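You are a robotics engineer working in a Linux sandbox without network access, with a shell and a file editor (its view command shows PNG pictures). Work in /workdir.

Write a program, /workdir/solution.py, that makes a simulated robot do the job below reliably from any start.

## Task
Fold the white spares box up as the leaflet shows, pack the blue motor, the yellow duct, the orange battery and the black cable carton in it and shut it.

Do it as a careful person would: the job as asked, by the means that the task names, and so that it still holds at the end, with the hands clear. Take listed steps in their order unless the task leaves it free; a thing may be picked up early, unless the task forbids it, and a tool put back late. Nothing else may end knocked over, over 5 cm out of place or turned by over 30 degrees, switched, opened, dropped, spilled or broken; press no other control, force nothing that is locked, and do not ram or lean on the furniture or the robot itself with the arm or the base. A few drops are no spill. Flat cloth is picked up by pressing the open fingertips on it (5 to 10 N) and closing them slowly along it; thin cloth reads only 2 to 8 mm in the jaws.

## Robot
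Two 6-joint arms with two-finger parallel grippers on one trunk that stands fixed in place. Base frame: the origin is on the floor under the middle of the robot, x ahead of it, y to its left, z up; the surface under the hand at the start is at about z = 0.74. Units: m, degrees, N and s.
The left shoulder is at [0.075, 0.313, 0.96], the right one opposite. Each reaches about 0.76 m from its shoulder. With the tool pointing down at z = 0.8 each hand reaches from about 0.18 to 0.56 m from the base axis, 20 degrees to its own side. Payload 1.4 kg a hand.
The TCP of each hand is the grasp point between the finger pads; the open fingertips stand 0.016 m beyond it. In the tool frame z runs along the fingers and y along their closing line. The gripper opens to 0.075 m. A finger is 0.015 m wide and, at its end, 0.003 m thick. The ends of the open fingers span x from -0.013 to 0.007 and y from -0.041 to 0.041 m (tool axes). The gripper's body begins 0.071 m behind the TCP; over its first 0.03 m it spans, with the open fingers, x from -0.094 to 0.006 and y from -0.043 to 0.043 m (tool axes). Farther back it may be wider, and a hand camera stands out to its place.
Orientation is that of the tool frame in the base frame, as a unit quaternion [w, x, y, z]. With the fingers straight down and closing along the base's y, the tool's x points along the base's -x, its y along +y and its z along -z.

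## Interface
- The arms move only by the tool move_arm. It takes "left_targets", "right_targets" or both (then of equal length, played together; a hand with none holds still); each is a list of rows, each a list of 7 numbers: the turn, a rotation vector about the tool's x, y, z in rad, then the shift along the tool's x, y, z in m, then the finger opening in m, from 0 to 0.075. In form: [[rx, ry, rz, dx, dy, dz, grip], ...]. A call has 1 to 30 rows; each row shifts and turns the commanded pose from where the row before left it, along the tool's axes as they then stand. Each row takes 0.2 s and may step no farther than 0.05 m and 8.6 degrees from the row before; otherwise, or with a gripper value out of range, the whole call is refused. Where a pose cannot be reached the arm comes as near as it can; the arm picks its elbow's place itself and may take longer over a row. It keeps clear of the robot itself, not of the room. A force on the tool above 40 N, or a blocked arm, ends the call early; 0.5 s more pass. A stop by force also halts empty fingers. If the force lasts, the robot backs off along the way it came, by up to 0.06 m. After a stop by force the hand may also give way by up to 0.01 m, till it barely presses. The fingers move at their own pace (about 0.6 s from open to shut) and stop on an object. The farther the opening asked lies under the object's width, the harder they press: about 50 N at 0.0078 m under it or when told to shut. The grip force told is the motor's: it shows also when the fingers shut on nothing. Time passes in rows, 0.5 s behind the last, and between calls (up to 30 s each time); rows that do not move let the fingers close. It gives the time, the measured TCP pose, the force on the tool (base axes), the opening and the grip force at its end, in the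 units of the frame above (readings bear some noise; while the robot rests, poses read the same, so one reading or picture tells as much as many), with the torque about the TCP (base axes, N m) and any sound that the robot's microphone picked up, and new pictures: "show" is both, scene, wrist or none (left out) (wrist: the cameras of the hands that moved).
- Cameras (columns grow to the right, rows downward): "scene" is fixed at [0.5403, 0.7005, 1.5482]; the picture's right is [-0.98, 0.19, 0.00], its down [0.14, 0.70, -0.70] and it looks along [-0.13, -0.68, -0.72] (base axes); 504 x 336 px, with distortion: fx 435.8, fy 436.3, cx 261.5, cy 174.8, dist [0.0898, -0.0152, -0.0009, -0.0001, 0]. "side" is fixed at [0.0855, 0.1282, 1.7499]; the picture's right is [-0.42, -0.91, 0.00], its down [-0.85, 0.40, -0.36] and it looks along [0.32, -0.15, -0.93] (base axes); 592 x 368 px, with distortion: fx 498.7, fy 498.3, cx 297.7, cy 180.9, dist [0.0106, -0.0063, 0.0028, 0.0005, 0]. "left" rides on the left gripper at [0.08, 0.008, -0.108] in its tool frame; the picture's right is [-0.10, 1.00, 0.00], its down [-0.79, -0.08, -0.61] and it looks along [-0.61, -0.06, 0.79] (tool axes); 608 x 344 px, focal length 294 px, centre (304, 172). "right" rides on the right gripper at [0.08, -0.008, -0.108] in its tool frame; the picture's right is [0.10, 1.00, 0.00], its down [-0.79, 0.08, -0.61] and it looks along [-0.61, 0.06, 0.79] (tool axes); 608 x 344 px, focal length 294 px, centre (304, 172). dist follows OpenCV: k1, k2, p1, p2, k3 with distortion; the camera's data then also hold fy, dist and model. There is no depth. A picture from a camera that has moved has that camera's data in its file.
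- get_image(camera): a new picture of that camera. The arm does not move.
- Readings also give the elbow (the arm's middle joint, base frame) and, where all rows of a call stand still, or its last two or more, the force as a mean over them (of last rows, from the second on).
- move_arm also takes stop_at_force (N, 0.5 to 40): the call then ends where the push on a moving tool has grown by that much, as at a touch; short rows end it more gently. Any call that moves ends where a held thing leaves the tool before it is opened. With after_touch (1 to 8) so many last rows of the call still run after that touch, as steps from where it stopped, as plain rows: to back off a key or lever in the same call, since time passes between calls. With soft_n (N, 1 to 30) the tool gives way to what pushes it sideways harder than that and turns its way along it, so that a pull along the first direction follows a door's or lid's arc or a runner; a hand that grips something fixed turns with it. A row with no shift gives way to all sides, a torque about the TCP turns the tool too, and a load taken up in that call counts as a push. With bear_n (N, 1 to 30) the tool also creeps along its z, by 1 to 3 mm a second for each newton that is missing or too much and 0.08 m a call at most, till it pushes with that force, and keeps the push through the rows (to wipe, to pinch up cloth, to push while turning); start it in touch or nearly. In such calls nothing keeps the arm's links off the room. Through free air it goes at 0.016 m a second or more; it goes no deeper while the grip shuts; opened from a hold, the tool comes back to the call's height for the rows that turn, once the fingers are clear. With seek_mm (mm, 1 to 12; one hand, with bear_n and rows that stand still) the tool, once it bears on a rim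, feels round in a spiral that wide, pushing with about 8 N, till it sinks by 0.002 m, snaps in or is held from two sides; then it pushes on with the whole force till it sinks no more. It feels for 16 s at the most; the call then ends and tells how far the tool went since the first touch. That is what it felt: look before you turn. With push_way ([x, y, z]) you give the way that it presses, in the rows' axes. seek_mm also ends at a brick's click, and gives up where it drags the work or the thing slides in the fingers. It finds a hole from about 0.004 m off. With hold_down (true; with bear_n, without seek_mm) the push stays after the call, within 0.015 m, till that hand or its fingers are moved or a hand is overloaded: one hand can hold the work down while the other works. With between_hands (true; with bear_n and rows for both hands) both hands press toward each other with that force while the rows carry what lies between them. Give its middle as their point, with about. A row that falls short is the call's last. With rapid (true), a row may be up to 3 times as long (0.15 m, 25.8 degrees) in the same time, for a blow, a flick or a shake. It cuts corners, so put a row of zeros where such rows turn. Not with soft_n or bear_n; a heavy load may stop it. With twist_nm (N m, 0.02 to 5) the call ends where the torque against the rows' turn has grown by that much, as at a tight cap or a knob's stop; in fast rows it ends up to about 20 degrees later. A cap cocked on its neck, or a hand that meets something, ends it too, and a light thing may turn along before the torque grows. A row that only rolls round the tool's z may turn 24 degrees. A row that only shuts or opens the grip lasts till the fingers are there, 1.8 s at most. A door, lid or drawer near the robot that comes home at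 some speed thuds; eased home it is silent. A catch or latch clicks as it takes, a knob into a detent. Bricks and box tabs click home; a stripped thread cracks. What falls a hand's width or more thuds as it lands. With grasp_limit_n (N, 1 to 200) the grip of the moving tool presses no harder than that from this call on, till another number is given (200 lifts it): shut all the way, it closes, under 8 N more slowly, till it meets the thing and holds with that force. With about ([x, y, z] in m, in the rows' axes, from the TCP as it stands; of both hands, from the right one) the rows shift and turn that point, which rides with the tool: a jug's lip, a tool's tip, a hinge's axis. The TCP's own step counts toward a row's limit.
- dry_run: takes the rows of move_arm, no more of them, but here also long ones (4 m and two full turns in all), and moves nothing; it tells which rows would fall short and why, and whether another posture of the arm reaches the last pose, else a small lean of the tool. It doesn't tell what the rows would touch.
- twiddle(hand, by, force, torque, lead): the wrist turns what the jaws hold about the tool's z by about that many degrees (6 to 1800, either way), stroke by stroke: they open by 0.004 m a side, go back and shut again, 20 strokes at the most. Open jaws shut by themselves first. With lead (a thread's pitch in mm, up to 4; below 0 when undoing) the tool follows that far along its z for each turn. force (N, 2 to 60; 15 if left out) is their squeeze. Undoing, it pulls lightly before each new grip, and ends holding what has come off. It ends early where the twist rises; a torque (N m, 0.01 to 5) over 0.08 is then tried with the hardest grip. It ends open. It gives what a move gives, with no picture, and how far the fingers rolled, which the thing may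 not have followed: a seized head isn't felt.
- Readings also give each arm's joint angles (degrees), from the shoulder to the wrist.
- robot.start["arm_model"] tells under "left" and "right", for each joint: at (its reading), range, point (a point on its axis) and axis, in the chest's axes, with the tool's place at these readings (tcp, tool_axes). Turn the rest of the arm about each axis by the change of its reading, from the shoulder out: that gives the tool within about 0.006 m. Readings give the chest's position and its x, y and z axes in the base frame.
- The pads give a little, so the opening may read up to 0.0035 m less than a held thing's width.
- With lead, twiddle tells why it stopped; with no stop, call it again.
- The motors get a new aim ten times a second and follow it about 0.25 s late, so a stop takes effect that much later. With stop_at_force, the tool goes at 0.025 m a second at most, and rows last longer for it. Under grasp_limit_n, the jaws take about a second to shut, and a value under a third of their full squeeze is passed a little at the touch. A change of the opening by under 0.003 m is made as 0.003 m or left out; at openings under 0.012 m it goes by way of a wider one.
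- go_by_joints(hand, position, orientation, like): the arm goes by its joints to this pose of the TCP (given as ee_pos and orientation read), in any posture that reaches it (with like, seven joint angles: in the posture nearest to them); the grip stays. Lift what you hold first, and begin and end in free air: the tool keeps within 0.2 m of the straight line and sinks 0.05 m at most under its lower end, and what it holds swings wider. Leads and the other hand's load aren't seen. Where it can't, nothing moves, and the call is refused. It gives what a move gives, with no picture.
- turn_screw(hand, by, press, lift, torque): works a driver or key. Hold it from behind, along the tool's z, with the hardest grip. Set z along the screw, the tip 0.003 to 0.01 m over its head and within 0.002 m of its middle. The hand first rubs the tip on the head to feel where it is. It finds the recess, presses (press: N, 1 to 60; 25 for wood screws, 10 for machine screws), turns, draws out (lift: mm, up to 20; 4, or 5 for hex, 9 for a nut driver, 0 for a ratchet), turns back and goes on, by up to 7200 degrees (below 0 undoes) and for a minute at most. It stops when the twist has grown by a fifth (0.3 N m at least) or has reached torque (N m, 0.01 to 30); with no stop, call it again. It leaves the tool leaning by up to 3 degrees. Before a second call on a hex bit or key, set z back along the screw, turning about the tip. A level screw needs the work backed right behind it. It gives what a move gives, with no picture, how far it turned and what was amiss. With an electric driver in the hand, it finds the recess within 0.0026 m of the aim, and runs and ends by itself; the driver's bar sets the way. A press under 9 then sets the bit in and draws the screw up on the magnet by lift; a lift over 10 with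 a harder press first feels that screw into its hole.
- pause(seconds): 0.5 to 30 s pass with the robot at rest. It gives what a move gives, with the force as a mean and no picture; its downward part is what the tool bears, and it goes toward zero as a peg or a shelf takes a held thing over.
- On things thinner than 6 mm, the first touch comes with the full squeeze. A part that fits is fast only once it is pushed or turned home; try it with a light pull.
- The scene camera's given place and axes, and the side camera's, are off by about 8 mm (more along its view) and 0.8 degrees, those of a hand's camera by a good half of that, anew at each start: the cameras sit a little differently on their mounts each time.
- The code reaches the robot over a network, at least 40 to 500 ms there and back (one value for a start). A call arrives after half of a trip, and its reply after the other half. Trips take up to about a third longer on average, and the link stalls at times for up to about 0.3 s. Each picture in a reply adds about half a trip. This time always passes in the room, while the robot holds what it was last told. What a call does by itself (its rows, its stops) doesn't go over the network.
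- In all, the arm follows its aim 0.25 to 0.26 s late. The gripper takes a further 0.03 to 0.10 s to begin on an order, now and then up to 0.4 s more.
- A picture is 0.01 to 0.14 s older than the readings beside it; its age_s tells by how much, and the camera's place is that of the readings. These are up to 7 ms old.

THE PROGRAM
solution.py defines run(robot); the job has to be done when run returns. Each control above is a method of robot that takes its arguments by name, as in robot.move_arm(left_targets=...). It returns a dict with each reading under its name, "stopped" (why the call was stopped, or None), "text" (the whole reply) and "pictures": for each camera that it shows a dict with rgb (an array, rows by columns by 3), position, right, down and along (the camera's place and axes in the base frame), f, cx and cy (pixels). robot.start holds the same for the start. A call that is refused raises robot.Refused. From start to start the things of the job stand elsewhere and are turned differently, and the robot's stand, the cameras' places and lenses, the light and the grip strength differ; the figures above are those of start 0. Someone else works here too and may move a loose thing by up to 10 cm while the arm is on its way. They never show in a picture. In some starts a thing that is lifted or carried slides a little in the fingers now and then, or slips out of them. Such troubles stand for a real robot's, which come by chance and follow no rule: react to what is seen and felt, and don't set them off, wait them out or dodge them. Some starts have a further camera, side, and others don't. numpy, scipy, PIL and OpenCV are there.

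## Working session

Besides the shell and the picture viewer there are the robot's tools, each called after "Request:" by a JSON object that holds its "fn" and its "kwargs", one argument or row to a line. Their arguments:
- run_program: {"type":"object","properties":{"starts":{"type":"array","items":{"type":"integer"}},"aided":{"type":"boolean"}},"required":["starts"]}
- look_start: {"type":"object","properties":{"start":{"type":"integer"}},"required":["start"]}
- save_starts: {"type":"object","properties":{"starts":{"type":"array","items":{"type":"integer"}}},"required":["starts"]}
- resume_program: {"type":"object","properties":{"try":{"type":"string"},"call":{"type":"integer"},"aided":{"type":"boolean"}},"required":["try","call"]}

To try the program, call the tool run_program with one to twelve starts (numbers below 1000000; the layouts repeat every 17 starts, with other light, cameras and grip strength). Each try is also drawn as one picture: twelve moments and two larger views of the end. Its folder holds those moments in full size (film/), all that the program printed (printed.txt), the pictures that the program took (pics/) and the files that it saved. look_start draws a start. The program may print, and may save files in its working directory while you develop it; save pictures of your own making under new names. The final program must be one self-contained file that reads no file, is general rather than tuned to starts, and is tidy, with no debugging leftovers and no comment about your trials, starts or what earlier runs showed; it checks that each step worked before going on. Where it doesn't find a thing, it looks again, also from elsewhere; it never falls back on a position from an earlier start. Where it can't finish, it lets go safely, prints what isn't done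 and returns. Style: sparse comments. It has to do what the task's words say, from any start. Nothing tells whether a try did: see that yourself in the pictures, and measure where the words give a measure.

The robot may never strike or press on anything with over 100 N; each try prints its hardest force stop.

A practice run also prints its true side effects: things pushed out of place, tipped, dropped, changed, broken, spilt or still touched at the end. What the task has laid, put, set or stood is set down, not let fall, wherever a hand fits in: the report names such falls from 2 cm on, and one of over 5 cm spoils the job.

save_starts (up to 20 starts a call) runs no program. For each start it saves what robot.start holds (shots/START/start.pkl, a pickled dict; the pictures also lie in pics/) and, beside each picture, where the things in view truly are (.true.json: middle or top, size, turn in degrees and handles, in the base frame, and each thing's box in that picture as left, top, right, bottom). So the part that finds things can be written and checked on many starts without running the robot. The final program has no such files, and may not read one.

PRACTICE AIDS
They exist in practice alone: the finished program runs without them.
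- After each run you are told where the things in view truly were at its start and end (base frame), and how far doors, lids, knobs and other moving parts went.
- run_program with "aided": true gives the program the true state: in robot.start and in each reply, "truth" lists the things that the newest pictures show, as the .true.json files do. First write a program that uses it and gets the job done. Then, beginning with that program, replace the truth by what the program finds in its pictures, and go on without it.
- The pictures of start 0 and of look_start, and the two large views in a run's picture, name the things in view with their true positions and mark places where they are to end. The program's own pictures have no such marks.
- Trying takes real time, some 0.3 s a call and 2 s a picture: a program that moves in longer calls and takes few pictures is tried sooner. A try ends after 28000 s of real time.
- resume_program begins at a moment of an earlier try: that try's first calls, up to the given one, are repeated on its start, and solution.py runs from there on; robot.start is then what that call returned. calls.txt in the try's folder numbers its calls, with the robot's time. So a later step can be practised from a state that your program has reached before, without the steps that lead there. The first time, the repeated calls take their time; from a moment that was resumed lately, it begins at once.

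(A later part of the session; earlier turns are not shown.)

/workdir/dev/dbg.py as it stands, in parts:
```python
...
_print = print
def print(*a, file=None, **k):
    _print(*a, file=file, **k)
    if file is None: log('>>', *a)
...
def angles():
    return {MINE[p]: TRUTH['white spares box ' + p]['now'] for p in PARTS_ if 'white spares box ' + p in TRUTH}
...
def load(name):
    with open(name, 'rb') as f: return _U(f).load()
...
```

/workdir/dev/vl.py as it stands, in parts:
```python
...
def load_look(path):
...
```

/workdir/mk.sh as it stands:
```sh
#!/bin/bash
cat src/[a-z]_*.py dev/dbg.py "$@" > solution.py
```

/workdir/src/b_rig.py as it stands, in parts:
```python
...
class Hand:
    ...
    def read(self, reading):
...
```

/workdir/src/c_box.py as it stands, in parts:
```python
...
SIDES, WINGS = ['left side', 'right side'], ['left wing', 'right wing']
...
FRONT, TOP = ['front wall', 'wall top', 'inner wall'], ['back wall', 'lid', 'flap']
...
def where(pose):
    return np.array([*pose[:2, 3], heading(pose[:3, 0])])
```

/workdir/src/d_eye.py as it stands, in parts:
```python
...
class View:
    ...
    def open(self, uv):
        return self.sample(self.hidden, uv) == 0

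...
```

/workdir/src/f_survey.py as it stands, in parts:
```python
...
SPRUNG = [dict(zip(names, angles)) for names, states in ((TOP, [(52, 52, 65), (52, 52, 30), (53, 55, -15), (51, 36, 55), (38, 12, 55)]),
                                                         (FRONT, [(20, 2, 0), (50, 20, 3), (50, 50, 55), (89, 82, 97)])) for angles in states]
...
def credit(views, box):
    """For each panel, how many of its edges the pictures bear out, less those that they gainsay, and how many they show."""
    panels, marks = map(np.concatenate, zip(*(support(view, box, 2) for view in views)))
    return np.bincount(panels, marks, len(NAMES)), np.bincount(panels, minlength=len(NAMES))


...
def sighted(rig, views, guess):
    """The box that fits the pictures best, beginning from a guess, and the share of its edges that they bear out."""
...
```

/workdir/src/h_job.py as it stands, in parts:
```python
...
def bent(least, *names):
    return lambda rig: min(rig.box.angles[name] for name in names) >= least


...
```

```bash
cd /workdir && cat src/c_box.py src/d_eye.py; cat dev/vt.py dev/vl.py
```

```text
# ---- the box: x runs along the front wall, y toward the lid, z up from the table ----

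CARD = 3.0
Panel = namedtuple('Panel', 'parent hinge out outline')


def whole(half):
    return half + [(-x, y) for x, y in half[::-1]]


def sided(name, parent, hinge, out, outline):
    return {word + name: Panel(parent.format(word), (s * hinge[0], hinge[1]), (s * out[0], out[1]),
                               [(s * x, y) for x, y in outline][::s]) for word, s in (('left ', -1), ('right ', 1))}


PANELS = {
    'base': Panel(None, (0, 0), (0, 0), whole([(101.5, -59.2), (101.5, 59.1)])),
    **sided('side', 'base', (101.5, 0), (1, 0), [(101.5, -56), (143, -56), (143, 56), (101.5, 56)]),
    **sided('front ear', '{}side', (122, -56), (0, -1), [(104.5, -56), (104.5, -109), (131, -109), (141, -90), (141, -56)]),
    **sided('back ear', '{}side', (122, 56), (0, 1), [(141, 56), (141, 83), (130.5, 103), (105, 103), (105, 56)]),
    'front wall': Panel('base', (0, -59.2), (0, -1), whole([(103, -100.1), (103, -59.2)])),
    'wall top': Panel('front wall', (0, -100.1), (0, -1), whole([(98, -106.9), (98.5, -100.1)])),
    'inner wall': Panel('wall top', (0, -106.9), (0, -1),
                        whole([(38.5, -146), (40.5, -149.5), (71, -149.5), (73, -146), (96, -146), (98, -106.9)])),
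    'back wall': Panel('base', (0, 59.1), (0, 1), whole([(102, 59.1), (102, 100.2)])),
    'lid': Panel('back wall', (0, 100.2), (0, 1), whole([(97, 100.2), (97, 208.3)])),
    **sided('wing', 'lid', (97, 154), (1, 0), [(97, 106.5), (103, 108), (110, 112.5), (119.5, 123), (130, 142), (130, 188), (97, 202)]),
    'flap': Panel('lid', (0, 208.3), (0, 1), whole([(91.5, 208.3), (80, 240.5)])),
}


NAMES = list(PANELS)
SIDES, WINGS = ['left side', 'right side'], ['left wing', 'right wing']
FRONT_EARS, BACK_EARS = ['left front ear', 'right front ear'], ['left back ear', 'right back ear']
FRONT, TOP = ['front wall', 'wall top', 'inner wall'], ['back wall', 'lid', 'flap']


def flat_map():
    """Which panel lies at each half millimetre of the flat blank."""
    cells = np.full((1000, 1000), -1, np.int16)
    for k, panel in enumerate(PANELS.values()):
        cv2.fillPoly(cells, [np.int32(np.round(2 * np.array(panel.outline) + 500))], k)
    return cells


FLAT = flat_map()


def panel_at(points):
    cells = np.clip(np.nan_to_num(2 * points[..., :2] + 500.5), 0, 999).astype(int)
    return FLAT[cells[..., 1], cells[..., 0]]


def rims():
    """Points round every panel, with their panel and their outward normal."""
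    rows = []
    for k, panel in enumerate(PANELS.values()):
        corners = np.c_[panel.outline, np.zeros(len(panel.outline))]
        sense = np.sign(np.cross(corners, np.roll(corners, -1, 0))[:, 2].sum())
        for a, b in zip(corners, np.roll(corners, -1, 0)):
            count = int(np.linalg.norm(b - a) / 5)
            rows += [(k, a + (b - a) * (i + 0.5) / count, sense * np.cross(unit(b - a), Z)) for i in range(count)]
    return map(np.array, zip(*rows))


RIM_PANEL, RIM, RIM_OUT = rims()
RIM_CUT = panel_at(RIM + 0.8 * RIM_OUT) < 0
EXTENT = np.array([(np.min(p.outline, 0), np.max(p.outline, 0)) for p in PANELS.values()])


class Box:
    def __init__(self, pose, angles=()):
        self.pose = pose
        self.angles = {name: 0.0 for name in NAMES[1:]} | dict(angles)
        sheets = {'base': pose}
        for name, angle in self.angles.items():
            parent, hinge, (x, y), _ = PANELS[name]
            sheets[name] = sheets[parent] @ turn((y, -x, 0), angle, (*hinge, CARD / 2))
        self.sheets = np.array(list(sheets.values()))

    def bent(self, angles):
        return Box(self.pose, self.angles | angles)

    def moved(self, pose):
        return Box(pose, self.angles)

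    def crease(self, name):
        """A panel's frame in the middle of its crease: x along the crease, y out along the panel, z to its inner face."""
        _, hinge, (x, y), _ = PANELS[name]
        return self.sheets[NAMES.index(name)] @ frame(np.array([[y, x, 0], [-x, y, 0], [0, 0, 1]]), (*hinge, CARD / 2))

    def hinge(self, name):
        """The same, were the panel not bent."""
        return self.crease(name) @ turn(X, -self.angles[name])

    def placed(self, panels, points):
        """Where points of the flat blank lie now."""
        return np.einsum('nij,nj->ni', self.sheets[panels, :3, :3], points) + self.sheets[panels, :3, 3]

    def local(self, points):
        """The points as each panel sees them, in the frame of the flat blank."""
        return (np.atleast_2d(points) - self.sheets[:, None, :3, 3]) @ self.sheets[:, :3, :3]

    def hits(self, eye, points):
        """For each panel and point: at which share of the way the line of sight meets the panel."""
        start, end = self.local(eye), self.local(points)
        share = (CARD * (start[..., 2] > 0) - start[..., 2]) / (end[..., 2] - start[..., 2] + 1e-9)
        met = panel_at(start + share[..., None] * (end - start)) == np.arange(len(NAMES))[:, None]
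        return np.where(met & (share > 0), share, np.inf)

    def distance(self, points, without=()):
        local = self.local(points)
        beside = np.maximum(EXTENT[:, :1] - local[..., :2], local[..., :2] - EXTENT[:, 1:]).clip(0)
        squares = (beside ** 2).sum(2) + (local[..., 2] - CARD / 2) ** 2
        return np.sqrt(squares[[name not in without for name in NAMES]].min(0)) - CARD / 2

    def rim(self):
        return self.placed(RIM_PANEL, RIM)


def spot(x, y, yaw=0):
    return shift(x, y, TABLE) @ turn(Z, yaw)


def where(pose):
    return np.array([*pose[:2, 3], heading(pose[:3, 0])])


# ---- seeing ----

CELL = 4
GRID = np.stack([*np.meshgrid(np.arange(80, 920, CELL), np.arange(-620, 620, CELL), indexing='ij')], -1)


def cell(points):
    """Row and column of the table's grid under the points."""
    index = np.round((np.asarray(points)[..., :2] - GRID[0, 0]) / CELL).astype(int)
    return tuple(np.moveaxis(np.clip(index, 0, np.array(GRID.shape[:2]) - 1), -1, 0))


def lens(picture):
    return frame(np.array([picture[k] for k in ('right', 'down', 'along')]).T, 1000 * np.array(picture['position']))


class View:
    """One picture; eye is the pose of its camera."""

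    def __init__(self, name, picture, eye):
        self.name, self.picture, self.eye = name, picture, eye
        self.rgb = np.asarray(picture['rgb'], np.float32)
        self.white = self.rgb.min(2)
        self.focal = np.array([picture['f'], picture.get('fy', picture['f'])])
        self.hidden = np.zeros(self.white.shape, np.float32)

    def pixels(self, points, eye=None):
        x, y, z = np.moveaxis(at(inv(self.eye if eye is None else eye), points), -1, 0)
        x, y = x / np.maximum(z, 1e-3), y / np.maximum(z, 1e-3)
        k1, k2, p1, p2, k3 = self.picture.get('dist', np.zeros(5))
        r = np.minimum(x * x + y * y, 1.2)
        gain = 1 + r * (k1 + r * (k2 + r * k3)) + 2 * (p1 * y + p2 * x)
        uv = np.stack([x * gain + p2 * r, y * gain + p1 * r], -1) * self.focal + [self.picture['cx'], self.picture['cy']]
        return np.where(z[..., None] > 15, uv.clip(-9e3, 9e3) - 0.5, -1e4)

    def hide(self, more=()):
        """Masks the robot and more clusters of balls."""
        self.hidden[:] = 0
        for balls in [part for hand, q, gap in self.arms for part in hand.body(q, gap)[:2 if hand is self.hand else 7]] + [TRUNK, *more]:
            uv = self.pixels(balls[:, None, :3] + (1.1 * balls[:, None, 3:] + 3) * AROUND).reshape(-1, 2)
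            if (uv[:, 0] > -1e4).sum() > 2:
                cv2.fillConvexPoly(self.hidden, cv2.convexHull(np.int32(uv[uv[:, 0] > -1e4])), 1)

    def sample(self, image, uv):
        return map_coordinates(image, [uv[..., 1], uv[..., 0]], order=1, cval=np.nan)

    def open(self, uv):
        return self.sample(self.hidden, uv) == 0

    def from_above(self, height=0):
        """The picture laid on the table's grid, with NaN where it shows nothing of it."""
        uv = np.float32(self.pixels(np.dstack([GRID, np.full(GRID.shape[:2], TABLE + height)])))
        return np.where(self.open(uv)[..., None], cv2.remap(self.rgb, uv, None, cv2.INTER_LINEAR), np.nan)


AROUND = np.array([unit(np.array(v) - 1) for v in np.ndindex(3, 3, 3)])
Edges = namedtuple('Edges', 'panels points uv normals')


def edges(view, box):
    """Where the picture should step from white card to a cut edge or to the table."""
    eye = view.eye[:3, 3]
    upper = (box.local(eye)[RIM_PANEL, 0, 2] > CARD / 2)[:, None]
    near, far = RIM + CARD * Z * upper, RIM + CARD * Z * ~upper
    points = box.placed(RIM_PANEL, near)
    ray = points - eye
    reach = np.linalg.norm(ray, axis=1)
    across = np.cross(box.placed(RIM_PANEL, near + np.cross(Z, RIM_OUT)) - points, ray)
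    across *= np.sign((across * (box.placed(RIM_PANEL, near + RIM_OUT) - points)).sum(1))[:, None]
    across *= (reach / view.focal[0] / (np.linalg.norm(across, axis=1) + 1e-9))[:, None]
    strip = ((box.placed(RIM_PANEL, far) - points) * across).sum(1) / ((across ** 2).sum(1) + 1e-9)
    inner, outer = (box.hits(eye, points + across * s[:, None]) for s in (np.full(len(RIM), -1.5), strip.clip(0) + 1.5))
    others = np.where(np.arange(len(NAMES))[:, None] == RIM_PANEL, np.inf, np.minimum(inner, outer))
    free = others.min(0) > 1 - 5 / reach
    inner, outer, dark = np.isfinite(inner.min(0)), np.isfinite(outer.min(0)), RIM_CUT & (strip > 0.9)
    first, second = free & inner & (dark | ~outer), free & dark & outer
    panels, flat = np.r_[RIM_PANEL[first], RIM_PANEL[second]], np.r_[near[first], far[second]]
    points, along = box.placed(panels, flat), np.cross(Z, np.r_[RIM_OUT[first], RIM_OUT[second]])
    uv = view.pixels(points)
    normals = (view.pixels(box.placed(panels, flat + along)) - uv)[:, ::-1] * [1, -1]
    normals *= np.sign((normals * (view.pixels(points + np.r_[across[first], -across[second]]) - uv)).sum(1))[:, None]
    normals /= np.linalg.norm(normals, axis=1)[:, None] + 1e-9
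    seen = view.open(uv + 3 * normals) & view.open(uv - 3 * normals) & normals.any(1)
    return Edges(panels[seen], flat[seen], uv[seen], normals[seen])


def steps(view, found, radius):
    """The fall in brightness across each edge, at offsets up to radius, and these offsets."""
    offsets = np.arange(-radius - 1, radius + 1.1, 0.5)
    line = view.sample(view.white, found.uv[:, None] + offsets[:, None] * found.normals[:, None])
    inside, outside = line[:, :-4], line[:, 4:]
    lit = np.clip(3 * inside / np.nanmax(np.c_[line, np.ones(len(line))], 1)[:, None] - 1.4, 0, 1)
    return np.nan_to_num(lit * (inside - outside) / (inside + 20)), offsets[2:-2]


def support(view, box, radius=1.5):
    """How well the picture bears out each edge, from -1 to 1."""
    found = edges(view, box)
    return found.panels, np.clip(steps(view, found, radius)[0].max(1, initial=0) / 0.1 - 1, -1, 1)


def match(view, box, radius):
    """The edges, moved to where the picture has them."""
    found = edges(view, box)
    fall, offsets = steps(view, found, radius + 1)
    best = offsets[(fall * (1 - 0.5 * np.abs(offsets) / (radius + 2))).argmax(1)][:, None]
    peak = np.where(np.abs(offsets - best) < 1.6, fall, 0)
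    weight = (peak - 0.4 * peak.max(1)[:, None]).clip(0) + 1e-9
    moved = found._replace(uv=found.uv + found.normals * ((weight @ offsets) / weight.sum(1))[:, None])
    return Edges(*(column[peak.max(1) > 0.08] for column in moved))


def refine(views, model, x, sigma, radii, extra=tuple):
    """Fits x, which is expected within sigma of zero; model(x) gives the box and the cameras' poses."""
    for radius in radii:
        box, eyes = model(x)
        for view, eye in zip(views, eyes):
            view.eye = eye
        found = [match(view, box, radius) for view in views]

        def misses(x):
            box, eyes = model(x)
            return np.concatenate([((view.pixels(box.placed(e.panels, e.points), eye) - e.uv) * e.normals).sum(1)
                                   for view, eye, e in zip(views, eyes, found)] + [extra(), x / sigma])

        miss = misses(x)
        J = np.array([(misses(x + 0.01 * row) - miss) / 0.01 for row in np.diag(sigma)]).T
        count, step, weight = sum(len(e.uv) for e in found), np.zeros(len(x)), np.ones(len(miss))
        for slack in radius * np.array([1, 0.6, 0.4, 0.3, 0.25, 0.25]):
            weight[:count] = 0.3 / (1 + ((miss + J @ step)[:count] / slack) ** 2) / max(slack, 0.6) ** 2
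            information = J.T @ (J * weight[:, None])
            step = -np.linalg.solve(information, J.T @ (weight * miss))
        x = x + step * sigma
    for view, eye in zip(views, model(x)[1]):
        view.eye = eye
    return x, sigma * np.sqrt(np.diag(np.linalg.inv(information)))


def search(views, box, yaws):
    """For each turn the place where the box fits the pictures best, the likeliest first."""
    maps, rough = [], []
    for view in views:
        white = view.from_above(CARD).min(2)
        table, card = np.nanpercentile(white[30:140, 80:240], [35, 93])
        maps.append(np.float32(np.nan_to_num(np.clip(4 * (white - table) / (card - table + 1) - 1.6, -1, 1))))
    for yaw in yaws:
        turned, score = box.moved(spot(*box.pose[:2, 3], yaw)), 0
        for view, white in zip(views, maps):
            rim, eye, shape = turned.rim(), view.eye[:3, 3], np.zeros((161, 161), np.float32)
            rim = eye + (rim - eye) * (eye[2] - TABLE - CARD) / (eye[2] - rim[:, 2:])
            for k in range(len(NAMES)):
                corners = (rim[RIM_PANEL == k, :2] - box.pose[:2, 3])[:, ::-1] / CELL + 80
                cv2.fillConvexPoly(shape, cv2.convexHull(np.int32(corners.round())), 1)
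            halo = cv2.dilate(shape, np.ones((9, 9))) - shape
            score = score + cv2.filter2D(white, -1, shape / shape.sum() - halo / halo.sum(), borderType=cv2.BORDER_CONSTANT)
        score = np.where((np.abs(GRID - (400, 0)) < (230, 280)).all(2), score, -9)
        rough.append((score.max(), *GRID.reshape(-1, 2)[score.argmax()], yaw))
    return [box.moved(spot(*place)) for _, *place in sorted(rough, reverse=True)]
"""re-evaluates saved looks; usage: vt.py [-a] globs"""
exec(open('/workdir/dev/vl.py').read().split("\nif __name__")[0])
from multiprocessing import Pool
def one(job):
    path,drop=job
    rig,views,guess,box,true=load_look(path)
    if true is None: return None
    views=[v for v in views if v.name!=drop]
    t=rig.reply['time']; a=angles()
    fresh=[MINE[p] for p in PARTS_ if TRUTH.get('white spares box '+p,{}).get('when',-9)>=t-0.1]
    box,share=seen_box(rig,views,guess)
    off=where(inv(true.pose)@box.pose); err={n:box.angles[n]-a[n] for n in fresh}
    bad=[f'{SHORT[n]} {box.angles[n]:.0f}/{a[n]:.0f}(g{guess.angles[n]:.0f})' for n in err if abs(err[n])>(3 if n in SIDES else 5)]
    return path,drop,share,off,bad,{n:err[n] for n in err if n in rig.doubt}
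paths=sorted(p for g in sys.argv[1:] if g!='-a' for p in glob.glob(g))
with Pool(2) as P: R=[r for r in P.map(one,[(p,d) for p in paths for d in ('','side')]) if r]
for path,drop,share,off,bad,_ in R:
    if bad or np.abs(off).max()>3 or share<0.6 or '-a' in sys.argv: _print(path[5:],drop,f'{share:.2f}',off,*bad)
_print(len(R),'looks; rms off',np.sqrt(np.mean([r[3]**2 for r in R],0)),'share',np.percentile([100*r[2] for r in R],[0,10,50]))
_print(*[f'{SHORT[n]} {np.median(e):.1f}±{np.median(np.abs(e-np.median(e)))*1.5:.1f}' for n in NAMES[1:] for e in [np.array([r[5][n] for r in R if n in r[5]])] if len(e)])
exec(open('/workdir/dev/v2.py').read().split("\nif __name__")[0])
def load_look(path):
    rig,packed,guess,box,truth=load(path); TRUTH.clear(); TRUTH.update(truth)
    views=[]
    for name,pic,arms in packed:
        for h,(q,g) in zip(rig.hands,arms): h.q,h.gap=q,g
        views.append(_view(rig,name,pic))
    true=None
    if 'white spares box' in TRUTH and hasattr(rig,'gauge'):
        true=true_box(); true=true.moved(rig.gauge@true.pose)
    return rig,views,guess,box,true
def crop(view,box,zoom=2,size=(640,400)):
    uv=view.pixels(box.rim()); uv=uv[uv[:,0]>-1e3]; H,W=view.white.shape
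    lo=np.clip(uv.min(0)-10,0,(W-40,H-40)).astype(int); hi=np.clip(uv.max(0)+10,lo+40,(W,H)).astype(int)
    z=min(size[0]/(hi[0]-lo[0]),size[1]/(hi[1]-lo[1]),4)
    I=view.rgb[...,::-1]*(1-0.3*view.hidden[...,None]*[0,1,1]); I=cv2.resize(np.uint8(I[lo[1]:hi[1],lo[0]:hi[0]]),None,fx=z,fy=z,interpolation=cv2.INTER_CUBIC)
    e=edges(view,box); s=support(view,box,2)[1]
    for u,k in zip(e.uv,s): cv2.circle(I,tuple(np.int32((u-lo+.5)*z)),1,(0,255,0) if k>0 else (0,0,255),-1)
    return I
if __name__=='__main__':
    rig,views,guess,box,true=load_look(sys.argv[1])
    b={'true':true,'est':box,'guess':guess}[sys.argv[2]]
    b=fitted_box(rig,views,b,(3,2)) if sys.argv[2]!='guess' else b
    cv2.imwrite('/workdir/v/a.png',tile([crop(v,b) for v in views],2))
    for name in sys.argv[3:]:
        name=next(k for k,v in SHORT.items() if v==name)
        for a in range(*SPANS[name.split()[-1]],10):
            m,c=credit(views,b.bent({name:a})); _print(a,round(m.sum()),round(m[NAMES.index(name)]),c[NAMES.index(name)],end=' | ')
        _print()
```

```bash
cd /workdir && cat src/b_rig.py
```

```text
Way = namedtuple('Way', 'pose grip force torque', defaults=(None, np.zeros(3), np.zeros(3)))


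def as_way(way):
    return way if isinstance(way, Way) else Way(way)


def up(way, height, grip=None):
    way = as_way(way)
    return Way(shift(0, 0, height) @ way.pose, way.grip if grip is None else grip)


def gist(how):
    return [round(v / 12) if isinstance(v, float) else v for v in how if not isinstance(v, (list, np.ndarray))]


def play(force):
    """How far the readings run ahead of a loaded fingertip."""
    return np.array([2.2, 2.2, 0.7]) * force / np.hypot(np.linalg.norm(force), 2.5) + np.array([0.28, 0.28, 0.1]) * force


class Hand:
    """One arm. Its poses are those of the point between the fingertips, as it truly lies."""

    def __init__(self, name, reading):
        self.name = name
        self.side = 1 if name == 'left' else -1
        self.shoulder = SHOULDER * [1, -self.side, 1]
        self.aim = None
        self.read(reading)
        self.mount = inv(links(self.side, self.q)[-1] @ shift(TCP_TO_TIP)) @ lens(reading['pictures'][name])
        self.correct(np.zeros(18))
        self.load = np.zeros((0, 4))
        self.grip = min(self.gap, 75)
        self.rest(self.motors)

    def read(self, reading):
        w, *xyz = reading[self.name + '_orientation']
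        R = Rotation.from_quat([*xyz, w]).as_matrix()
        self.q = self.motors = solve(self.side, frame(R, 1000 * np.array(reading[self.name + '_ee_pos'])))
        if self.aim is not None:
            self.q = self.motors - BACKLASH * np.tanh((self.aim - self.motors) / 0.12)
        self.gap = 1000 * reading[self.name + '_finger_gap']
        self.force = np.array(reading[self.name + '_force'])

    def correct(self, errors):
        """Takes in the joints' offsets and how far the arm's foot and the camera lie off their places."""
        self.offsets = errors[:6] + (0.3, 1.3, 0, 0, 0.3, 0)
        self.foot = shift(self.shoulder) @ nudge(errors[6:12] + (0, 0, 0, 0, -1.1, 0)) @ shift(-self.shoulder)
        self.camera = self.mount @ nudge(errors[12:])

    def rest(self, aim):
        self.aim, self.goal = aim, Way(self.pose(), self.grip)

    def pose(self, q=None):
        q = self.q if q is None else q
        return self.foot @ links(self.side, q + self.offsets + droop(q))[-1] @ shift(TCP_TO_TIP)

    def eye(self, q=None):
        return self.pose(q) @ self.camera

    def body(self, q=None, gap=None):
        q = self.q if q is None else q
        return body([self.foot @ T for T in links(self.side, q + self.offsets + droop(q))], self.gap if gap is None else gap)

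    def told(self, q=None, gap=None):
        """The arm where its aim lies; this is what the robot keeps clear of itself."""
        aim = self.aim if q is None else q + self.aim - self.q
        return np.vstack(body(links(self.side, aim), self.gap if gap is None else gap)[:6])

    def joints(self, pose):
        q = solve(self.side, inv(self.foot) @ pose @ shift(-TCP_TO_TIP)) - self.offsets
        return q - droop(q - droop(q))

    def slack(self, way):
        q = self.joints(way.pose)
        return min(margin(q), margin(q + self.bias(way, q)) + 2) if way.force.any() else margin(q)

    def nearest(self, pose):
        """Joint angles that come near a pose, be it in reach or not."""
        for lean in range(0, 45, 3):
            along = np.cross(pose[:3, 3] - self.shoulder, Z)
            q = self.joints(turn(unit(along), lean, pose[:3, 3]) @ pose)
            if q[2] > LIMITS[2, 0] + 4 and q[3] < LIMITS[3, 1] - 2:
                break
        return np.clip(q, LIMITS[:, 0] + 1.5, LIMITS[:, 1] - 1.5)

    def bias(self, way, q):
        """How far the soft joints' aims must lie off q to press as the way asks."""
        J = jacobian(self.side, q)
        return J.T @ np.r_[way.force, way.torque] / STIFFNESS + np.degrees(np.linalg.solve(J, np.r_[play(way.force), 0, 0, 0]))

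    def touch(self, point=(0, 0, 0)):
        """Where a point of the fingertips lies under the present load."""
        return at(self.pose(), point) - play(self.push())

    def push(self):
        """The force that the fingertips put on the world, from how far the joints have given way."""
        J = jacobian(self.side, self.q)[:3].T / (STIFFNESS * STICK)[:, None]
        return np.linalg.lstsq(J, (self.aim - self.q) / STICK, rcond=None)[0]

    def lead(self, ways):
        """Joint aims that run ahead of the ways by what the joints' friction holds back."""
        last = self.joints(self.goal.pose)
        ahead = np.clip(self.aim - last - self.bias(self.goal, last), -1.5 * STICK, 1.5 * STICK)
        aims = []
        for way in ways:
            q = self.joints(way.pose)
            ahead += np.clip(np.abs(q - last) / 0.25, 0, 1) * (np.sign(q - last) * STICK - ahead)
            aims.append(q + ahead + self.bias(way, q))
            last = q
        return aims

    def trimmed(self):
        """The joint aim that should take out the present error in free air."""
        error = self.joints(self.goal.pose) - self.q
        sign = np.sign(error)
        ahead = sign * np.clip(sign * (self.aim - self.q), 0.8 * STICK, 2.5 * STICK)
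        return np.where(np.abs(error) > 0.08, self.q + error + ahead, self.aim)

    def step(self, aim):
        return inv(links(self.side, self.aim)[-1]) @ links(self.side, aim)[-1]

    def row(self, aim, grip):
        aim = np.clip(aim, LIMITS[:, 0] + 0.1, LIMITS[:, 1] - 0.1)
        step, self.aim, self.grip = self.step(aim), aim, grip
        return [round(float(v), 7) for v in (*np.radians(spin(step)), *step[:3, 3] / 1000, np.clip(grip, 0, 75) / 1000)]


class Rig:
    """The robot, with what it knows of the room, the box and the parts."""

    def __init__(self, robot):
        self.robot, self.reply = robot, robot.start
        self.left, self.right = self.hands = [Hand(name, robot.start) for name in ('left', 'right')]
        self.eyes = {name: lens(picture) for name, picture in robot.start['pictures'].items() if name not in ('left', 'right')}
        self.room = self.box = None
        self.parts, self.packed, self.held = {}, {}, None
        self.stage, self.tidy = 0, False
        self.doubt, self.fixed, self.heard = (), (), ''
        self.rehearsing, self.ease, self.swept = False, 1, []
        self.failed, self.tried = [], []

    def other(self, hand):
        return self.left if hand is self.right else self.right

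    def facing(self, crease):
        """The hand on whose side a panel lies."""
        return self.left if crease[1, 1] > 0 else self.right

    def take(self, reply):
        for hand in self.hands:
            hand.read(reply)
        self.heard += ' '.join(re.findall(r'heard.*', reply['text']))
        self.reply = reply
        debug(self)
        return reply

    def pause(self, seconds):
        if not self.rehearsing:
            self.take(self.robot.pause(seconds=seconds))

    def view(self, name, picture=None):
        picture = picture or self.robot.get_image(camera=name)['pictures'][name]
        hand = next((h for h in self.hands if h.name == name), None)
        view = View(name, picture, hand.eye() if hand else self.eyes[name])
        view.hand, view.q = hand, hand and hand.q
        view.arms = [(h, h.q, h.gap) for h in self.hands]
        view.hide()
        return view

    def send(self, steps, jolts=0, **options):
        """Plays steps of {hand: (joint aim, grip)}. A stop drops both hands' aims; after a jolt they are taken up again."""
        while steps:
            moving = list(steps[0])
            rows, sent = {h: [] for h in moving}, [{h: (h.aim, h.grip) for h in self.hands}]
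            while steps and len(sent) <= 30 and list(steps[0]) == moving:
                gone = [h.step(steps[0][h][0]) for h in moving]
                parts = 1 + int(max(max(np.linalg.norm(T[:3, 3]) / 48, np.linalg.norm(spin(T)) / 8.3) for T in gone))
                step = steps.pop(0) if parts == 1 else {h: (h.aim + (q - h.aim) / parts, g) for h, (q, g) in steps[0].items()}
                for h in moving:
                    rows[h].append(h.row(*step[h]))
                sent.append(sent[-1] | step)
            try:
                reply = self.take(self.robot.move_arm(**{h.name + '_targets': rows[h] for h in moving}, show='none', **options))
            except self.robot.Refused as refusal:
                for h in moving:
                    h.aim, h.grip = sent[0][h]
                raise Trouble(str(refusal))
            if reply['stopped'] or 'now the measured' in reply['text']:
                row = re.search(r'row (\d+)', reply['stopped'] or '')
                for h in self.hands:
                    h.aim = h.motors
                if not jolts:
                    raise Trouble(reply['stopped'] or 'the arm was stopped')
                jolts, row = jolts - 1, int(row[1]) if row else len(sent)
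                steps = [{h: (h.aim + t * (q - h.aim), g) for h, (q, g) in sent[row - 1].items()}
                         for t in np.linspace(0, 1, 11)[1:]] + sent[row:] + steps
            elif short := re.search(r'out of reach.*?row (\d+)', reply['text']):
                for h in moving:
                    h.aim, h.grip = sent[int(short[1]) - 1][h]
                raise Trouble('the arm fell short')

    def anchor(self, hand):
        """Sets a hand's aim where the hand is, whatever has become of the aim."""
        q = np.clip(hand.motors, LIMITS[:, 0] + 2, LIMITS[:, 1] - 2)
        pose = links(hand.side, q)[-1]
        with suppress(self.robot.Refused):
            self.take(self.robot.go_by_joints(hand=hand.name, position=(pose[:3, 3] / 1000).tolist(), like=list(self.reply[hand.name + '_joint angles']),
                                              orientation=np.roll(Rotation.from_matrix(pose[:3, :3]).as_quat(), 1).tolist()))
            hand.aim = q
        hand.rest(hand.aim)

    def move(self, paths, speed=120):
        """Plays ways for one hand or, in step, for both."""
        ways = {h: [h.goal] for h in paths}
        for step in zip(*paths.values()):
            ends, count = dict(zip(paths, map(as_way, step))), 1
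            for h, b in ends.items():
                a = ways[h][-1]
                b = ends[h] = b._replace(grip=a.grip if b.grip is None else b.grip)
                gone = inv(a.pose) @ b.pose
                far = np.linalg.norm(gone[:3, 3]) + 2.5 * np.linalg.norm(b.force - a.force)
                count = max(count, far / (0.2 * speed), abs(b.grip - a.grip) / max(0.2 * speed, 12),
                            np.linalg.norm(spin(gone)) / min(7, 0.12 * speed))
            count = int(np.ceil(count / (6 if self.rehearsing else 1) - 0.05))
            for h, b in ends.items():
                a = ways[h][-1]
                ways[h] += [Way(blend(a.pose, b.pose, t), *(u + t * (v - u) for u, v in zip(a[1:], b[1:])))
                            for t in np.arange(1, count + 1) / count]
        for h, path in ways.items():
            self.need(min(map(h.slack, path[1:])) / 5, f'the {h.name} hand cannot reach so far')
        if self.rehearsing:
            for step in list(zip(*ways.values()))[1:]:
                self.imagine(dict(zip(paths, step)))
        else:
            aims = [zip(h.lead(path[1:]), [way.grip for way in path[1:]]) for h, path in ways.items()]
            pressing = any(way.force.any() or way.torque.any() for path in ways.values() for way in path)
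            self.send([dict(zip(paths, step)) for step in zip(*aims)], jolts=3 if pressing else 0)
        for h in paths:
            h.goal = ways[h][-1]

    def settle(self, *hands, within=1.5):
        for _ in range(0 if self.rehearsing else 4):
            off = [h for h in hands if np.linalg.norm((h.pose() - h.goal.pose)[:3, 3]) > within]
            if off:
                self.send([{h: (h.trimmed(), h.grip) for h in off}])

    def squeeze(self, hand, grip, limit=200):
        if not self.rehearsing:
            self.send([{hand: (hand.aim, grip)}], jolts=3, grasp_limit_n=limit)
        hand.goal = hand.goal._replace(grip=grip)

    def clearance(self, postures, working=False):
        """The least room round hands in these (joint angles, opening); working fingers may touch the box and the table."""
        bodies = {h: np.vstack(h.body(*postures.get(h, ()))[:6]) for h in self.hands}
        told = {h: h.told(*postures.get(h, ())) for h in self.hands}
        apart = between(*(balls[2 * len(FINGER):] * (1, 1, 1, 1.2) for balls in told.values()))
        gaps = [between(*bodies.values()) + 8, max(apart, 4.6 + 0.07 * apart)]
        for h in postures:
            gaps.append((from_trunk(told[h][:, :3]) - told[h][:, 3]).min() - 9)
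            balls = np.r_[np.c_[at(h.pose(postures[h][0]), h.load[:, :3]), h.load[:, 3]], bodies[h]]
            gaps.append(self.room_round(balls))
            balls = balls[len(h.load) + 2 * len(FINGER):] if working else balls
            heights = balls[:, 2] - TABLE - (0 if self.room else 70)
            if self.box:
                heights = np.minimum(heights, self.box.distance(balls[:, :3], self.doubt if working else ()))
            gaps.append((heights - balls[:, 3]).min())
        return min(gaps)

    def room_round(self, balls):
        points = balls[:, :3]
        apart = [from_trunk(points)]
        apart += [thing.distance(points) for name, thing in [('', self.room), *self.parts.items()] if thing and name != self.held]
        if self.rehearsing:
            self.swept = [*self.swept, balls[balls[:, 2] - balls[:, 3] < TABLE + 40]]
        return (np.min(apart, axis=0) - balls[:, 3]).min()

    def need(self, ease, what):
        """Ease is 1 for ample room and 0 for none; a rehearsal asks for some to spare."""
        self.ease = min(self.ease, ease)
        if ease < (0.2 if self.rehearsing else 0):
            raise Trouble(what)

    def expect(self, fact, what):
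        if not (fact or self.rehearsing):
            raise Trouble(what)

    def imagine(self, ways):
        for h, way in ways.items():
            h.q, h.gap = h.joints(way.pose), way.grip
            h.aim = h.q + h.bias(way, h.q) if way.force.any() else h.q
            self.need(way.pose[2, 3] > TABLE + 6 or self.room.bears(way.pose[:3, 3]), 'a finger would miss the table')
        self.need(self.clearance({h: (h.q, h.gap) for h in ways}, working=True) / 15, 'an arm would come too near something')

    def rehearse(self, skill, *how):
        """Goes through a skill in thought only; gives its ease and what it would sweep over."""
        kept = [(thing, copy(vars(thing))) for thing in (self, *self.hands)]
        self.rehearsing, self.ease, self.swept = True, 1, []
        self.parts, self.packed = copy(self.parts), copy(self.packed)
        try:
            skill(self, *how)
            return self.ease, self.swept
        except Trouble as trouble:
            WHY.append(str(trouble))
            return 0, self.swept
        finally:
            for thing, state in kept:
                vars(thing).update(state)

    def choose(self, skill, ways):
        """The first way in which a skill would go with ease, else the easiest, else None."""
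        best, most, wanted = None, 0, 0.85
        for how in ways:
            ease = self.rehearse(skill, *how)[0] * 0.3 ** self.failed.count(gist(how))
            if ease > most:
                best, most = how, ease
            wanted -= 0.05 if ease else 0.005 * bool(most)
            if most >= wanted:
                break
        return best

    def do(self, skill, ways=((),)):
        how = self.choose(skill, ways)
        if how is None:
            raise Trouble(f'there is no room to {skill.__name__.replace("_", " ")}')
        self.attempt(skill, how)

    def attempt(self, skill, how):
        """A way that goes wrong is noted, so that another is preferred next time."""
        try:
            skill(self, *how)
        except Trouble:
            self.failed = self.failed + [gist(how)]
            raise

    def route(self, ends, height):
        """Joint angles and openings that take the hands up to a height, over and down to their ends, if all is clear."""
        corners = {}
        for h, end in ends.items():
            high = [h.nearest(up(T, TABLE + height - T[2, 3]).pose) if T[2, 3] < TABLE + height else h.joints(T)
                    for T in (h.goal.pose, end.pose)]
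            grips = 2 * [h.goal.grip] + 2 * [h.goal.grip if end.grip is None else end.grip]
            corners[h] = np.c_[[h.joints(h.goal.pose), *high, h.joints(end.pose)], grips]
        path = [{h: c[0] for h, c in corners.items()}]
        for leg in range(3):
            gone = [inv(h.pose(c[leg, :6])) @ h.pose(c[leg + 1, :6]) for h, c in corners.items()]
            count = max(max(np.linalg.norm(T[:3, 3]) / 40, np.linalg.norm(spin(T)) / 6.3) for T in gone)
            count = 2 * int(np.ceil(count - 0.02) + (leg == 1))
            path += [{h: c[leg] + (c[leg + 1] - c[leg]) * (i + 1) / count for h, c in corners.items()} for i in range(count)]
        room = lambda i: self.clearance({h: (v[:6], v[6]) for h, v in path[i].items()})
        first, last = room(0), room(-1)
        for i in np.random.default_rng(0).permutation(len(path)):
            if room(i) < min(12, first - 2 + 3 * i, last - 2 + 3 * (len(path) - 1 - i)):
                return None
        return {h: [Way(h.pose(step[h][:6]), step[h][6]) for step in path[2::2]] for h in ends}

    def travel(self, ends):
        """Takes hands through free air."""
        ends = {h: as_way(end) for h, end in ends.items()}
        for h, end in ends.items():
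            self.need(h.slack(end) / 5, f'the {h.name} hand cannot reach so far')
        if self.rehearsing:
            self.imagine({h: end._replace(grip=h.goal.grip if end.grip is None else end.grip) for h, end in ends.items()})
            for h, end in ends.items():
                h.goal = Way(end.pose, h.gap)
            return
        for h in ends:
            if np.abs(h.aim - h.motors).max() > 2.5:
                NOTE(self, 'ADRIFT', h, h.aim - h.motors)
                self.anchor(h)
        for height in (0, 66, 80, 100, 130, 160, 200, 240, 280):
            route = self.route(ends, height)
            if route:
                return self.move(route, 240)
        if len(ends) == 1:
            raise Trouble('there is no free way for the hand')
        for h in sorted(ends, key=lambda h: h.side * (h.goal.pose - ends[h].pose)[1, 3]):
            self.travel({h: ends[h]})
```

```bash
cd /workdir && export OMP_NUM_THREADS=1 OPENBLAS_NUM_THREADS=1 && ./mk.sh && cat > dev/vg.py <<'E'
exec(open('/workdir/dev/vl.py').read().split("\nif __name__")[0])
for path in sys.argv[1:]:
    rig,views,guess,box,true=load_look(path)
    _print(path, 'true', [round(true.angles[n]) for n in TOP+WINGS], where(true.pose), 'doubt', len(rig.doubt), [v.name for v in views])
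    curled = {name for name in ('lid', 'wall top') if name in rig.doubt and guess.angles[name] > 40}
    guesses = [guess] + [guess.bent(angles) for angles in SPRUNG if curled & set(angles)]+[true]
    for g in guesses:
        b,share=sighted(rig,views,g); m,c=credit(views,b)
        _print('  ',[round(g.angles[n]) for n in TOP],'->',[round(b.angles[n]) for n in TOP+WINGS],where(b.pose),f'{share:.2f}',round(m.sum()),c.sum())
E
python3 dev/vg.py runs/072_start17/look_01209.0.pkl runs/075_start37/look_01042.5.pkl; ls runs/075_start37/look_01* runs/075_start38/look_01* runs/075_start43/look_01*
```

```text
runs/072_start17/look_01209.0.pkl true [52, 50, 32, 90, 90] [351.7 -41.    4.2] doubt 3 ['scene', 'side', 'left', 'right']
   [90, 90, 90] -> [75, 101, 54, 89, 90] [353.5 -39.9   4.2] 0.57 454 776
   [52, 52, 65] -> [51, 53, 24, 89, 91] [353.5 -40.2   4.5] 0.50 533 1041
   [52, 52, 30] -> [51, 53, 24, 89, 91] [353.5 -40.2   4.5] 0.50 533 1041
   [53, 55, -15] -> [51, 53, 24, 89, 91] [353.6 -40.2   4.5] 0.50 532 1041
   [51, 36, 55] -> [52, 52, 32, 89, 91] [353.6 -39.4   4.5] 0.54 542 989
   [38, 12, 55] -> [82, -3, 54, 90, 90] [353.7 -40.4   4.5] 0.41 451 1093
   [52, 50, 32] -> [51, 53, 23, 89, 91] [353.5 -40.4   4.5] 0.50 564 1101
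runs/075_start37/look_01042.5.pkl true [52, 50, -5, 88, 88] [376.4 -52.1   1. ] doubt 3 ['scene', 'side', 'left', 'right']
   [90, 90, 90] -> [48, 114, 96, 90, 89] [377.2 -52.1   1.4] 0.67 555 811
   [52, 52, 65] -> [48, 99, 48, 90, 87] [377.2 -52.    1.5] 0.62 550 869
   [52, 52, 30] -> [58, 35, 24, 89, 84] [377.5 -53.5   1.5] 0.63 662 1026
   [53, 55, -15] -> [53, 49, -4, 88, 87] [376.9 -52.2   1.4] 0.66 666 992
   [51, 36, 55] -> [53, 49, -4, 88, 88] [376.9 -52.3   1.5] 0.66 669 991
   [38, 12, 55] -> [58, 35, 25, 89, 83] [377.6 -53.3   1.5] 0.63 657 1025
   [52, 50, -5] -> [52, 49, -4, 88, 87] [376.8 -52.4   1.5] 0.66 661 989
runs/075_start37/look_01000.4.pkl
runs/075_start37/look_01042.5.pkl
runs/075_start37/look_01059.8.pkl
runs/075_start37/look_01069.6.pkl
runs/075_start37/look_01080.0.pkl
runs/075_start37/look_01089.8.pkl
runs/075_start37/look_01099.7.pkl
runs/075_start37/look_01109.9.pkl
runs/075_start37/look_01120.5.pkl
runs/075_start37/look_01130.9.pkl
runs/075_start37/look_01141.3.pkl
runs/075_start37/look_01151.9.pkl
runs/075_start37/look_01162.2.pkl
runs/075_start37/look_01172.3.pkl
runs/075_start37/look_01182.3.pkl
runs/075_start37/look_01192.2.pkl
runs/075_start37/look_01202.2.pkl
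runs/075_start37/look_01212.0.pkl
runs/075_start37/look_01222.1.pkl
runs/075_start37/look_01232.1.pkl
runs/075_start37/look_01242.2.pkl
runs/075_start37/look_01252.3.pkl
runs/075_start37/look_01262.5.pkl
runs/075_start38/look_01105.0.pkl
runs/075_start38/look_01148.9.pkl
runs/075_start38/look_01191.2.pkl
runs/075_start38/look_01235.0.pkl
runs/075_start38/look_01269.6.pkl
runs/075_start38/look_01310.2.pkl
runs/075_start38/look_01356.7.pkl
runs/075_start38/look_01403.3.pkl
runs/075_start38/look_01438.0.pkl
runs/075_start38/look_01478.5.pkl
runs/075_start38/look_01524.4.pkl
runs/075_start38/look_01572.4.pkl
runs/075_start38/look_01605.9.pkl
runs/075_start38/look_01649.2.pkl
runs/075_start38/look_01697.4.pkl
runs/075_start38/look_01745.8.pkl
runs/075_start38/look_01779.8.pkl
runs/075_start38/look_01821.5.pkl
runs/075_start38/look_01870.3.pkl
runs/075_start38/look_01923.8.pkl
runs/075_start38/look_01974.6.pkl
runs/075_start43/look_01021.2.pkl
runs/075_start43/look_01060.5.pkl
runs/075_start43/look_01089.5.pkl
runs/075_start43/look_01247.0.pkl
runs/075_start43/look_01296.2.pkl
runs/075_start43/look_01315.0.pkl
runs/075_start43/look_01327.8.pkl
runs/075_start43/look_01340.2.pkl
runs/075_start43/look_01353.4.pkl
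runs/075_start43/look_01366.8.pkl
runs/075_start43/look_01380.2.pkl
runs/075_start43/look_01393.2.pkl
runs/075_start43/look_01406.6.pkl
runs/075_start43/look_01419.6.pkl
runs/075_start43/look_01431.5.pkl
runs/075_start43/look_01443.8.pkl
runs/075_start43/look_01456.2.pkl
runs/075_start43/look_01469.5.pkl
runs/075_start43/look_01482.6.pkl
runs/075_start43/look_01495.5.pkl
runs/075_start43/look_01508.9.pkl
runs/075_start43/look_01522.0.pkl
runs/075_start43/look_01535.4.pkl
runs/075_start43/look_01548.2.pkl
runs/075_start43/look_01561.3.pkl
runs/075_start43/look_01574.1.pkl
```

```bash
cd /workdir && export OMP_NUM_THREADS=1 OPENBLAS_NUM_THREADS=1 && cat > dev/vh.py <<'E'
exec(open('/workdir/dev/vl.py').read().split("\nif __name__")[0])
from multiprocessing import Pool
def one(job):
    path,drop=job
    try: rig,views,guess,box,true=load_look(path)
    except Exception as e: return None
    if true is None: return None
    views=[v for v in views if v.name!=drop]
    curled = {name for name in ('lid', 'wall top') if name in rig.doubt and guess.angles[name] > 40}
    if not curled: return None
    guesses = [guess] + [guess.bent(angles) for angles in SPRUNG if curled & set(angles)]
    out=[]
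    names=TOP if 'lid' in curled else FRONT
    for g in guesses:
        b,share=sighted(rig,views,g); m,c=credit(views,b)
        out.append(([round(b.angles[n]) for n in names],round(m.sum()),int(c.sum())))
    return path,drop,[round(true.angles[n]) for n in names],out
paths=sorted(glob.glob('runs/0[67]*/look*'))
paths=[p for p in paths if not (('075_start43' in p or '075_start37' in p or '075_start38' in p) and float(p[-11:-4])>1330)]
with Pool(2) as P: R=[r for r in P.map(one,[(p,d) for p in paths for d in ('','side')],4) if r]
pickle.dump(R,open('/tmp/vh.pkl','wb'))
_print(len(R))
E
time python3 dev/vh.py; cat > /tmp/ev.py <<'E'
import pickle,numpy as np
R=pickle.load(open('/tmp/vh.pkl','rb'))
for label,key in (('share',lambda o:o[1]/(o[2]+20)),('total',lambda o:o[1]),('t-.15',lambda o:o[1]-.15*o[2]),('t-.3',lambda o:o[1]-.3*o[2])):
    bad=[(p[5:],d,t,max(o,key=key)) for p,d,t,o in R if np.abs(np.array(t)-max(o,key=key)[0])[:2].max()>9]
    print(label,len(bad))
    for b in bad[:14]: print('   ',*b)
E
python3 /tmp/ev.py
```

```text
118
share 18
    072_start17/look_01209.0.pkl  [52, 50, 32] ([75, 101, 54], 454, 776)
    072_start17/look_01269.8.pkl  [52, 50, 34] ([78, 47, 99], 49, 940)
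    072_start17/look_01269.8.pkl side [52, 50, 34] ([88, 46, 6], 3, 634)
    072_start17/look_01341.6.pkl  [73, 51, 30] ([51, 54, 26], 470, 924)
    072_start17/look_01341.6.pkl side [73, 51, 30] ([65, 38, 53], 313, 653)
    072_start17/look_01404.1.pkl  [76, 52, 29] ([51, 55, 25], 473, 932)
    072_start17/look_01404.1.pkl side [76, 52, 29] ([64, 39, 51], 323, 657)
    072_start17/look_01492.8.pkl side [53, 56, -6] ([71, 106, 40], 299, 542)
    072_start18/look_00585.7.pkl side [52, 36, 17] ([68, 50, -2], 133, 500)
    072_start18/look_00726.6.pkl  [14, 85, 27] ([11, 104, 30], 828, 1026)
    072_start18/look_00726.6.pkl side [14, 85, 27] ([12, 30, 83], 523, 621)
    072_start18/look_00932.0.pkl side [14, 70, 22] ([11, 102, 31], 575, 635)
    072_start18/look_01004.5.pkl side [14, 69, 21] ([10, 79, 57], 545, 630)
    072_start18/look_01070.7.pkl  [14, 69, 22] ([12, 104, 29], 876, 968)
total 18
    072_start17/look_01269.8.pkl  [52, 50, 34] ([78, 47, 99], 49, 940)
    072_start17/look_01269.8.pkl side [52, 50, 34] ([88, 46, 6], 3, 634)
    072_start17/look_01341.6.pkl  [73, 51, 30] ([52, 50, 52], 473, 981)
    072_start17/look_01341.6.pkl side [73, 51, 30] ([65, 38, 53], 313, 653)
    072_start17/look_01404.1.pkl  [76, 52, 29] ([51, 55, 25], 473, 932)
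    072_start17/look_01404.1.pkl side [76, 52, 29] ([64, 39, 51], 323, 657)
    072_start18/look_00585.7.pkl side [52, 36, 17] ([68, 50, -2], 133, 500)
    072_start18/look_00726.6.pkl  [14, 85, 27] ([11, 104, 30], 828, 1026)
    072_start18/look_00726.6.pkl side [14, 85, 27] ([10, 109, 78], 549, 688)
    072_start18/look_00932.0.pkl side [14, 70, 22] ([13, 83, 5], 575, 675)
    072_start18/look_01004.5.pkl side [14, 69, 21] ([14, 84, 2], 551, 673)
    072_start18/look_01070.7.pkl side [14, 69, 22] ([12, 104, 29], 594, 643)
    072_start19/look_01447.3.pkl  [44, 45, 25] ([74, 0, 6], 595, 1198)
    072_start23/look_01000.8.pkl side [87, 96, 83] ([85, 108, -15], 310, 489)
t-.15 18
    072_start17/look_01269.8.pkl  [52, 50, 34] ([78, 47, 99], 49, 940)
    072_start17/look_01269.8.pkl side [52, 50, 34] ([88, 46, 6], 3, 634)
    072_start17/look_01341.6.pkl  [73, 51, 30] ([51, 54, 26], 470, 924)
    072_start17/look_01341.6.pkl side [73, 51, 30] ([65, 38, 53], 313, 653)
    072_start17/look_01404.1.pkl  [76, 52, 29] ([51, 55, 25], 473, 932)
    072_start17/look_01404.1.pkl side [76, 52, 29] ([64, 39, 51], 323, 657)
    072_start17/look_01492.8.pkl side [53, 56, -6] ([71, 106, 40], 299, 542)
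    072_start18/look_00585.7.pkl side [52, 36, 17] ([68, 50, -2], 133, 500)
    072_start18/look_00726.6.pkl  [14, 85, 27] ([11, 104, 30], 828, 1026)
    072_start18/look_00726.6.pkl side [14, 85, 27] ([10, 109, 78], 549, 688)
    072_start18/look_00932.0.pkl side [14, 70, 22] ([11, 102, 31], 575, 635)
    072_start18/look_01004.5.pkl side [14, 69, 21] ([10, 79, 57], 545, 630)
    072_start18/look_01070.7.pkl side [14, 69, 22] ([12, 104, 29], 594, 643)
    072_start23/look_01000.8.pkl side [87, 96, 83] ([85, 108, -15], 310, 489)
t-.3 15
    072_start17/look_01269.8.pkl  [52, 50, 34] ([78, 47, 99], 49, 940)
    072_start17/look_01269.8.pkl side [52, 50, 34] ([88, 46, 6], 3, 634)
    072_start17/look_01341.6.pkl  [73, 51, 30] ([51, 54, 26], 470, 924)
    072_start17/look_01341.6.pkl side [73, 51, 30] ([65, 38, 53], 313, 653)
    072_start17/look_01404.1.pkl  [76, 52, 29] ([51, 55, 25], 473, 932)
    072_start17/look_01404.1.pkl side [76, 52, 29] ([64, 39, 51], 323, 657)
    072_start17/look_01492.8.pkl side [53, 56, -6] ([71, 106, 40], 299, 542)
    072_start18/look_00585.7.pkl side [52, 36, 17] ([68, 50, -2], 133, 500)
    072_start18/look_00726.6.pkl  [14, 85, 27] ([11, 104, 30], 828, 1026)
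    072_start18/look_00726.6.pkl side [14, 85, 27] ([10, 109, 78], 549, 688)
    072_start18/look_00932.0.pkl side [14, 70, 22] ([11, 102, 31], 575, 635)
    072_start18/look_01004.5.pkl side [14, 69, 21] ([10, 79, 57], 545, 630)
    072_start18/look_01070.7.pkl side [14, 69, 22] ([12, 104, 29], 594, 643)
    072_start25/look_01509.1.pkl side [53, 59, -38] ([81, 37, -50], 146, 599)
real	8m17.589s
user	16m12.457s
sys	0m5.489s
```

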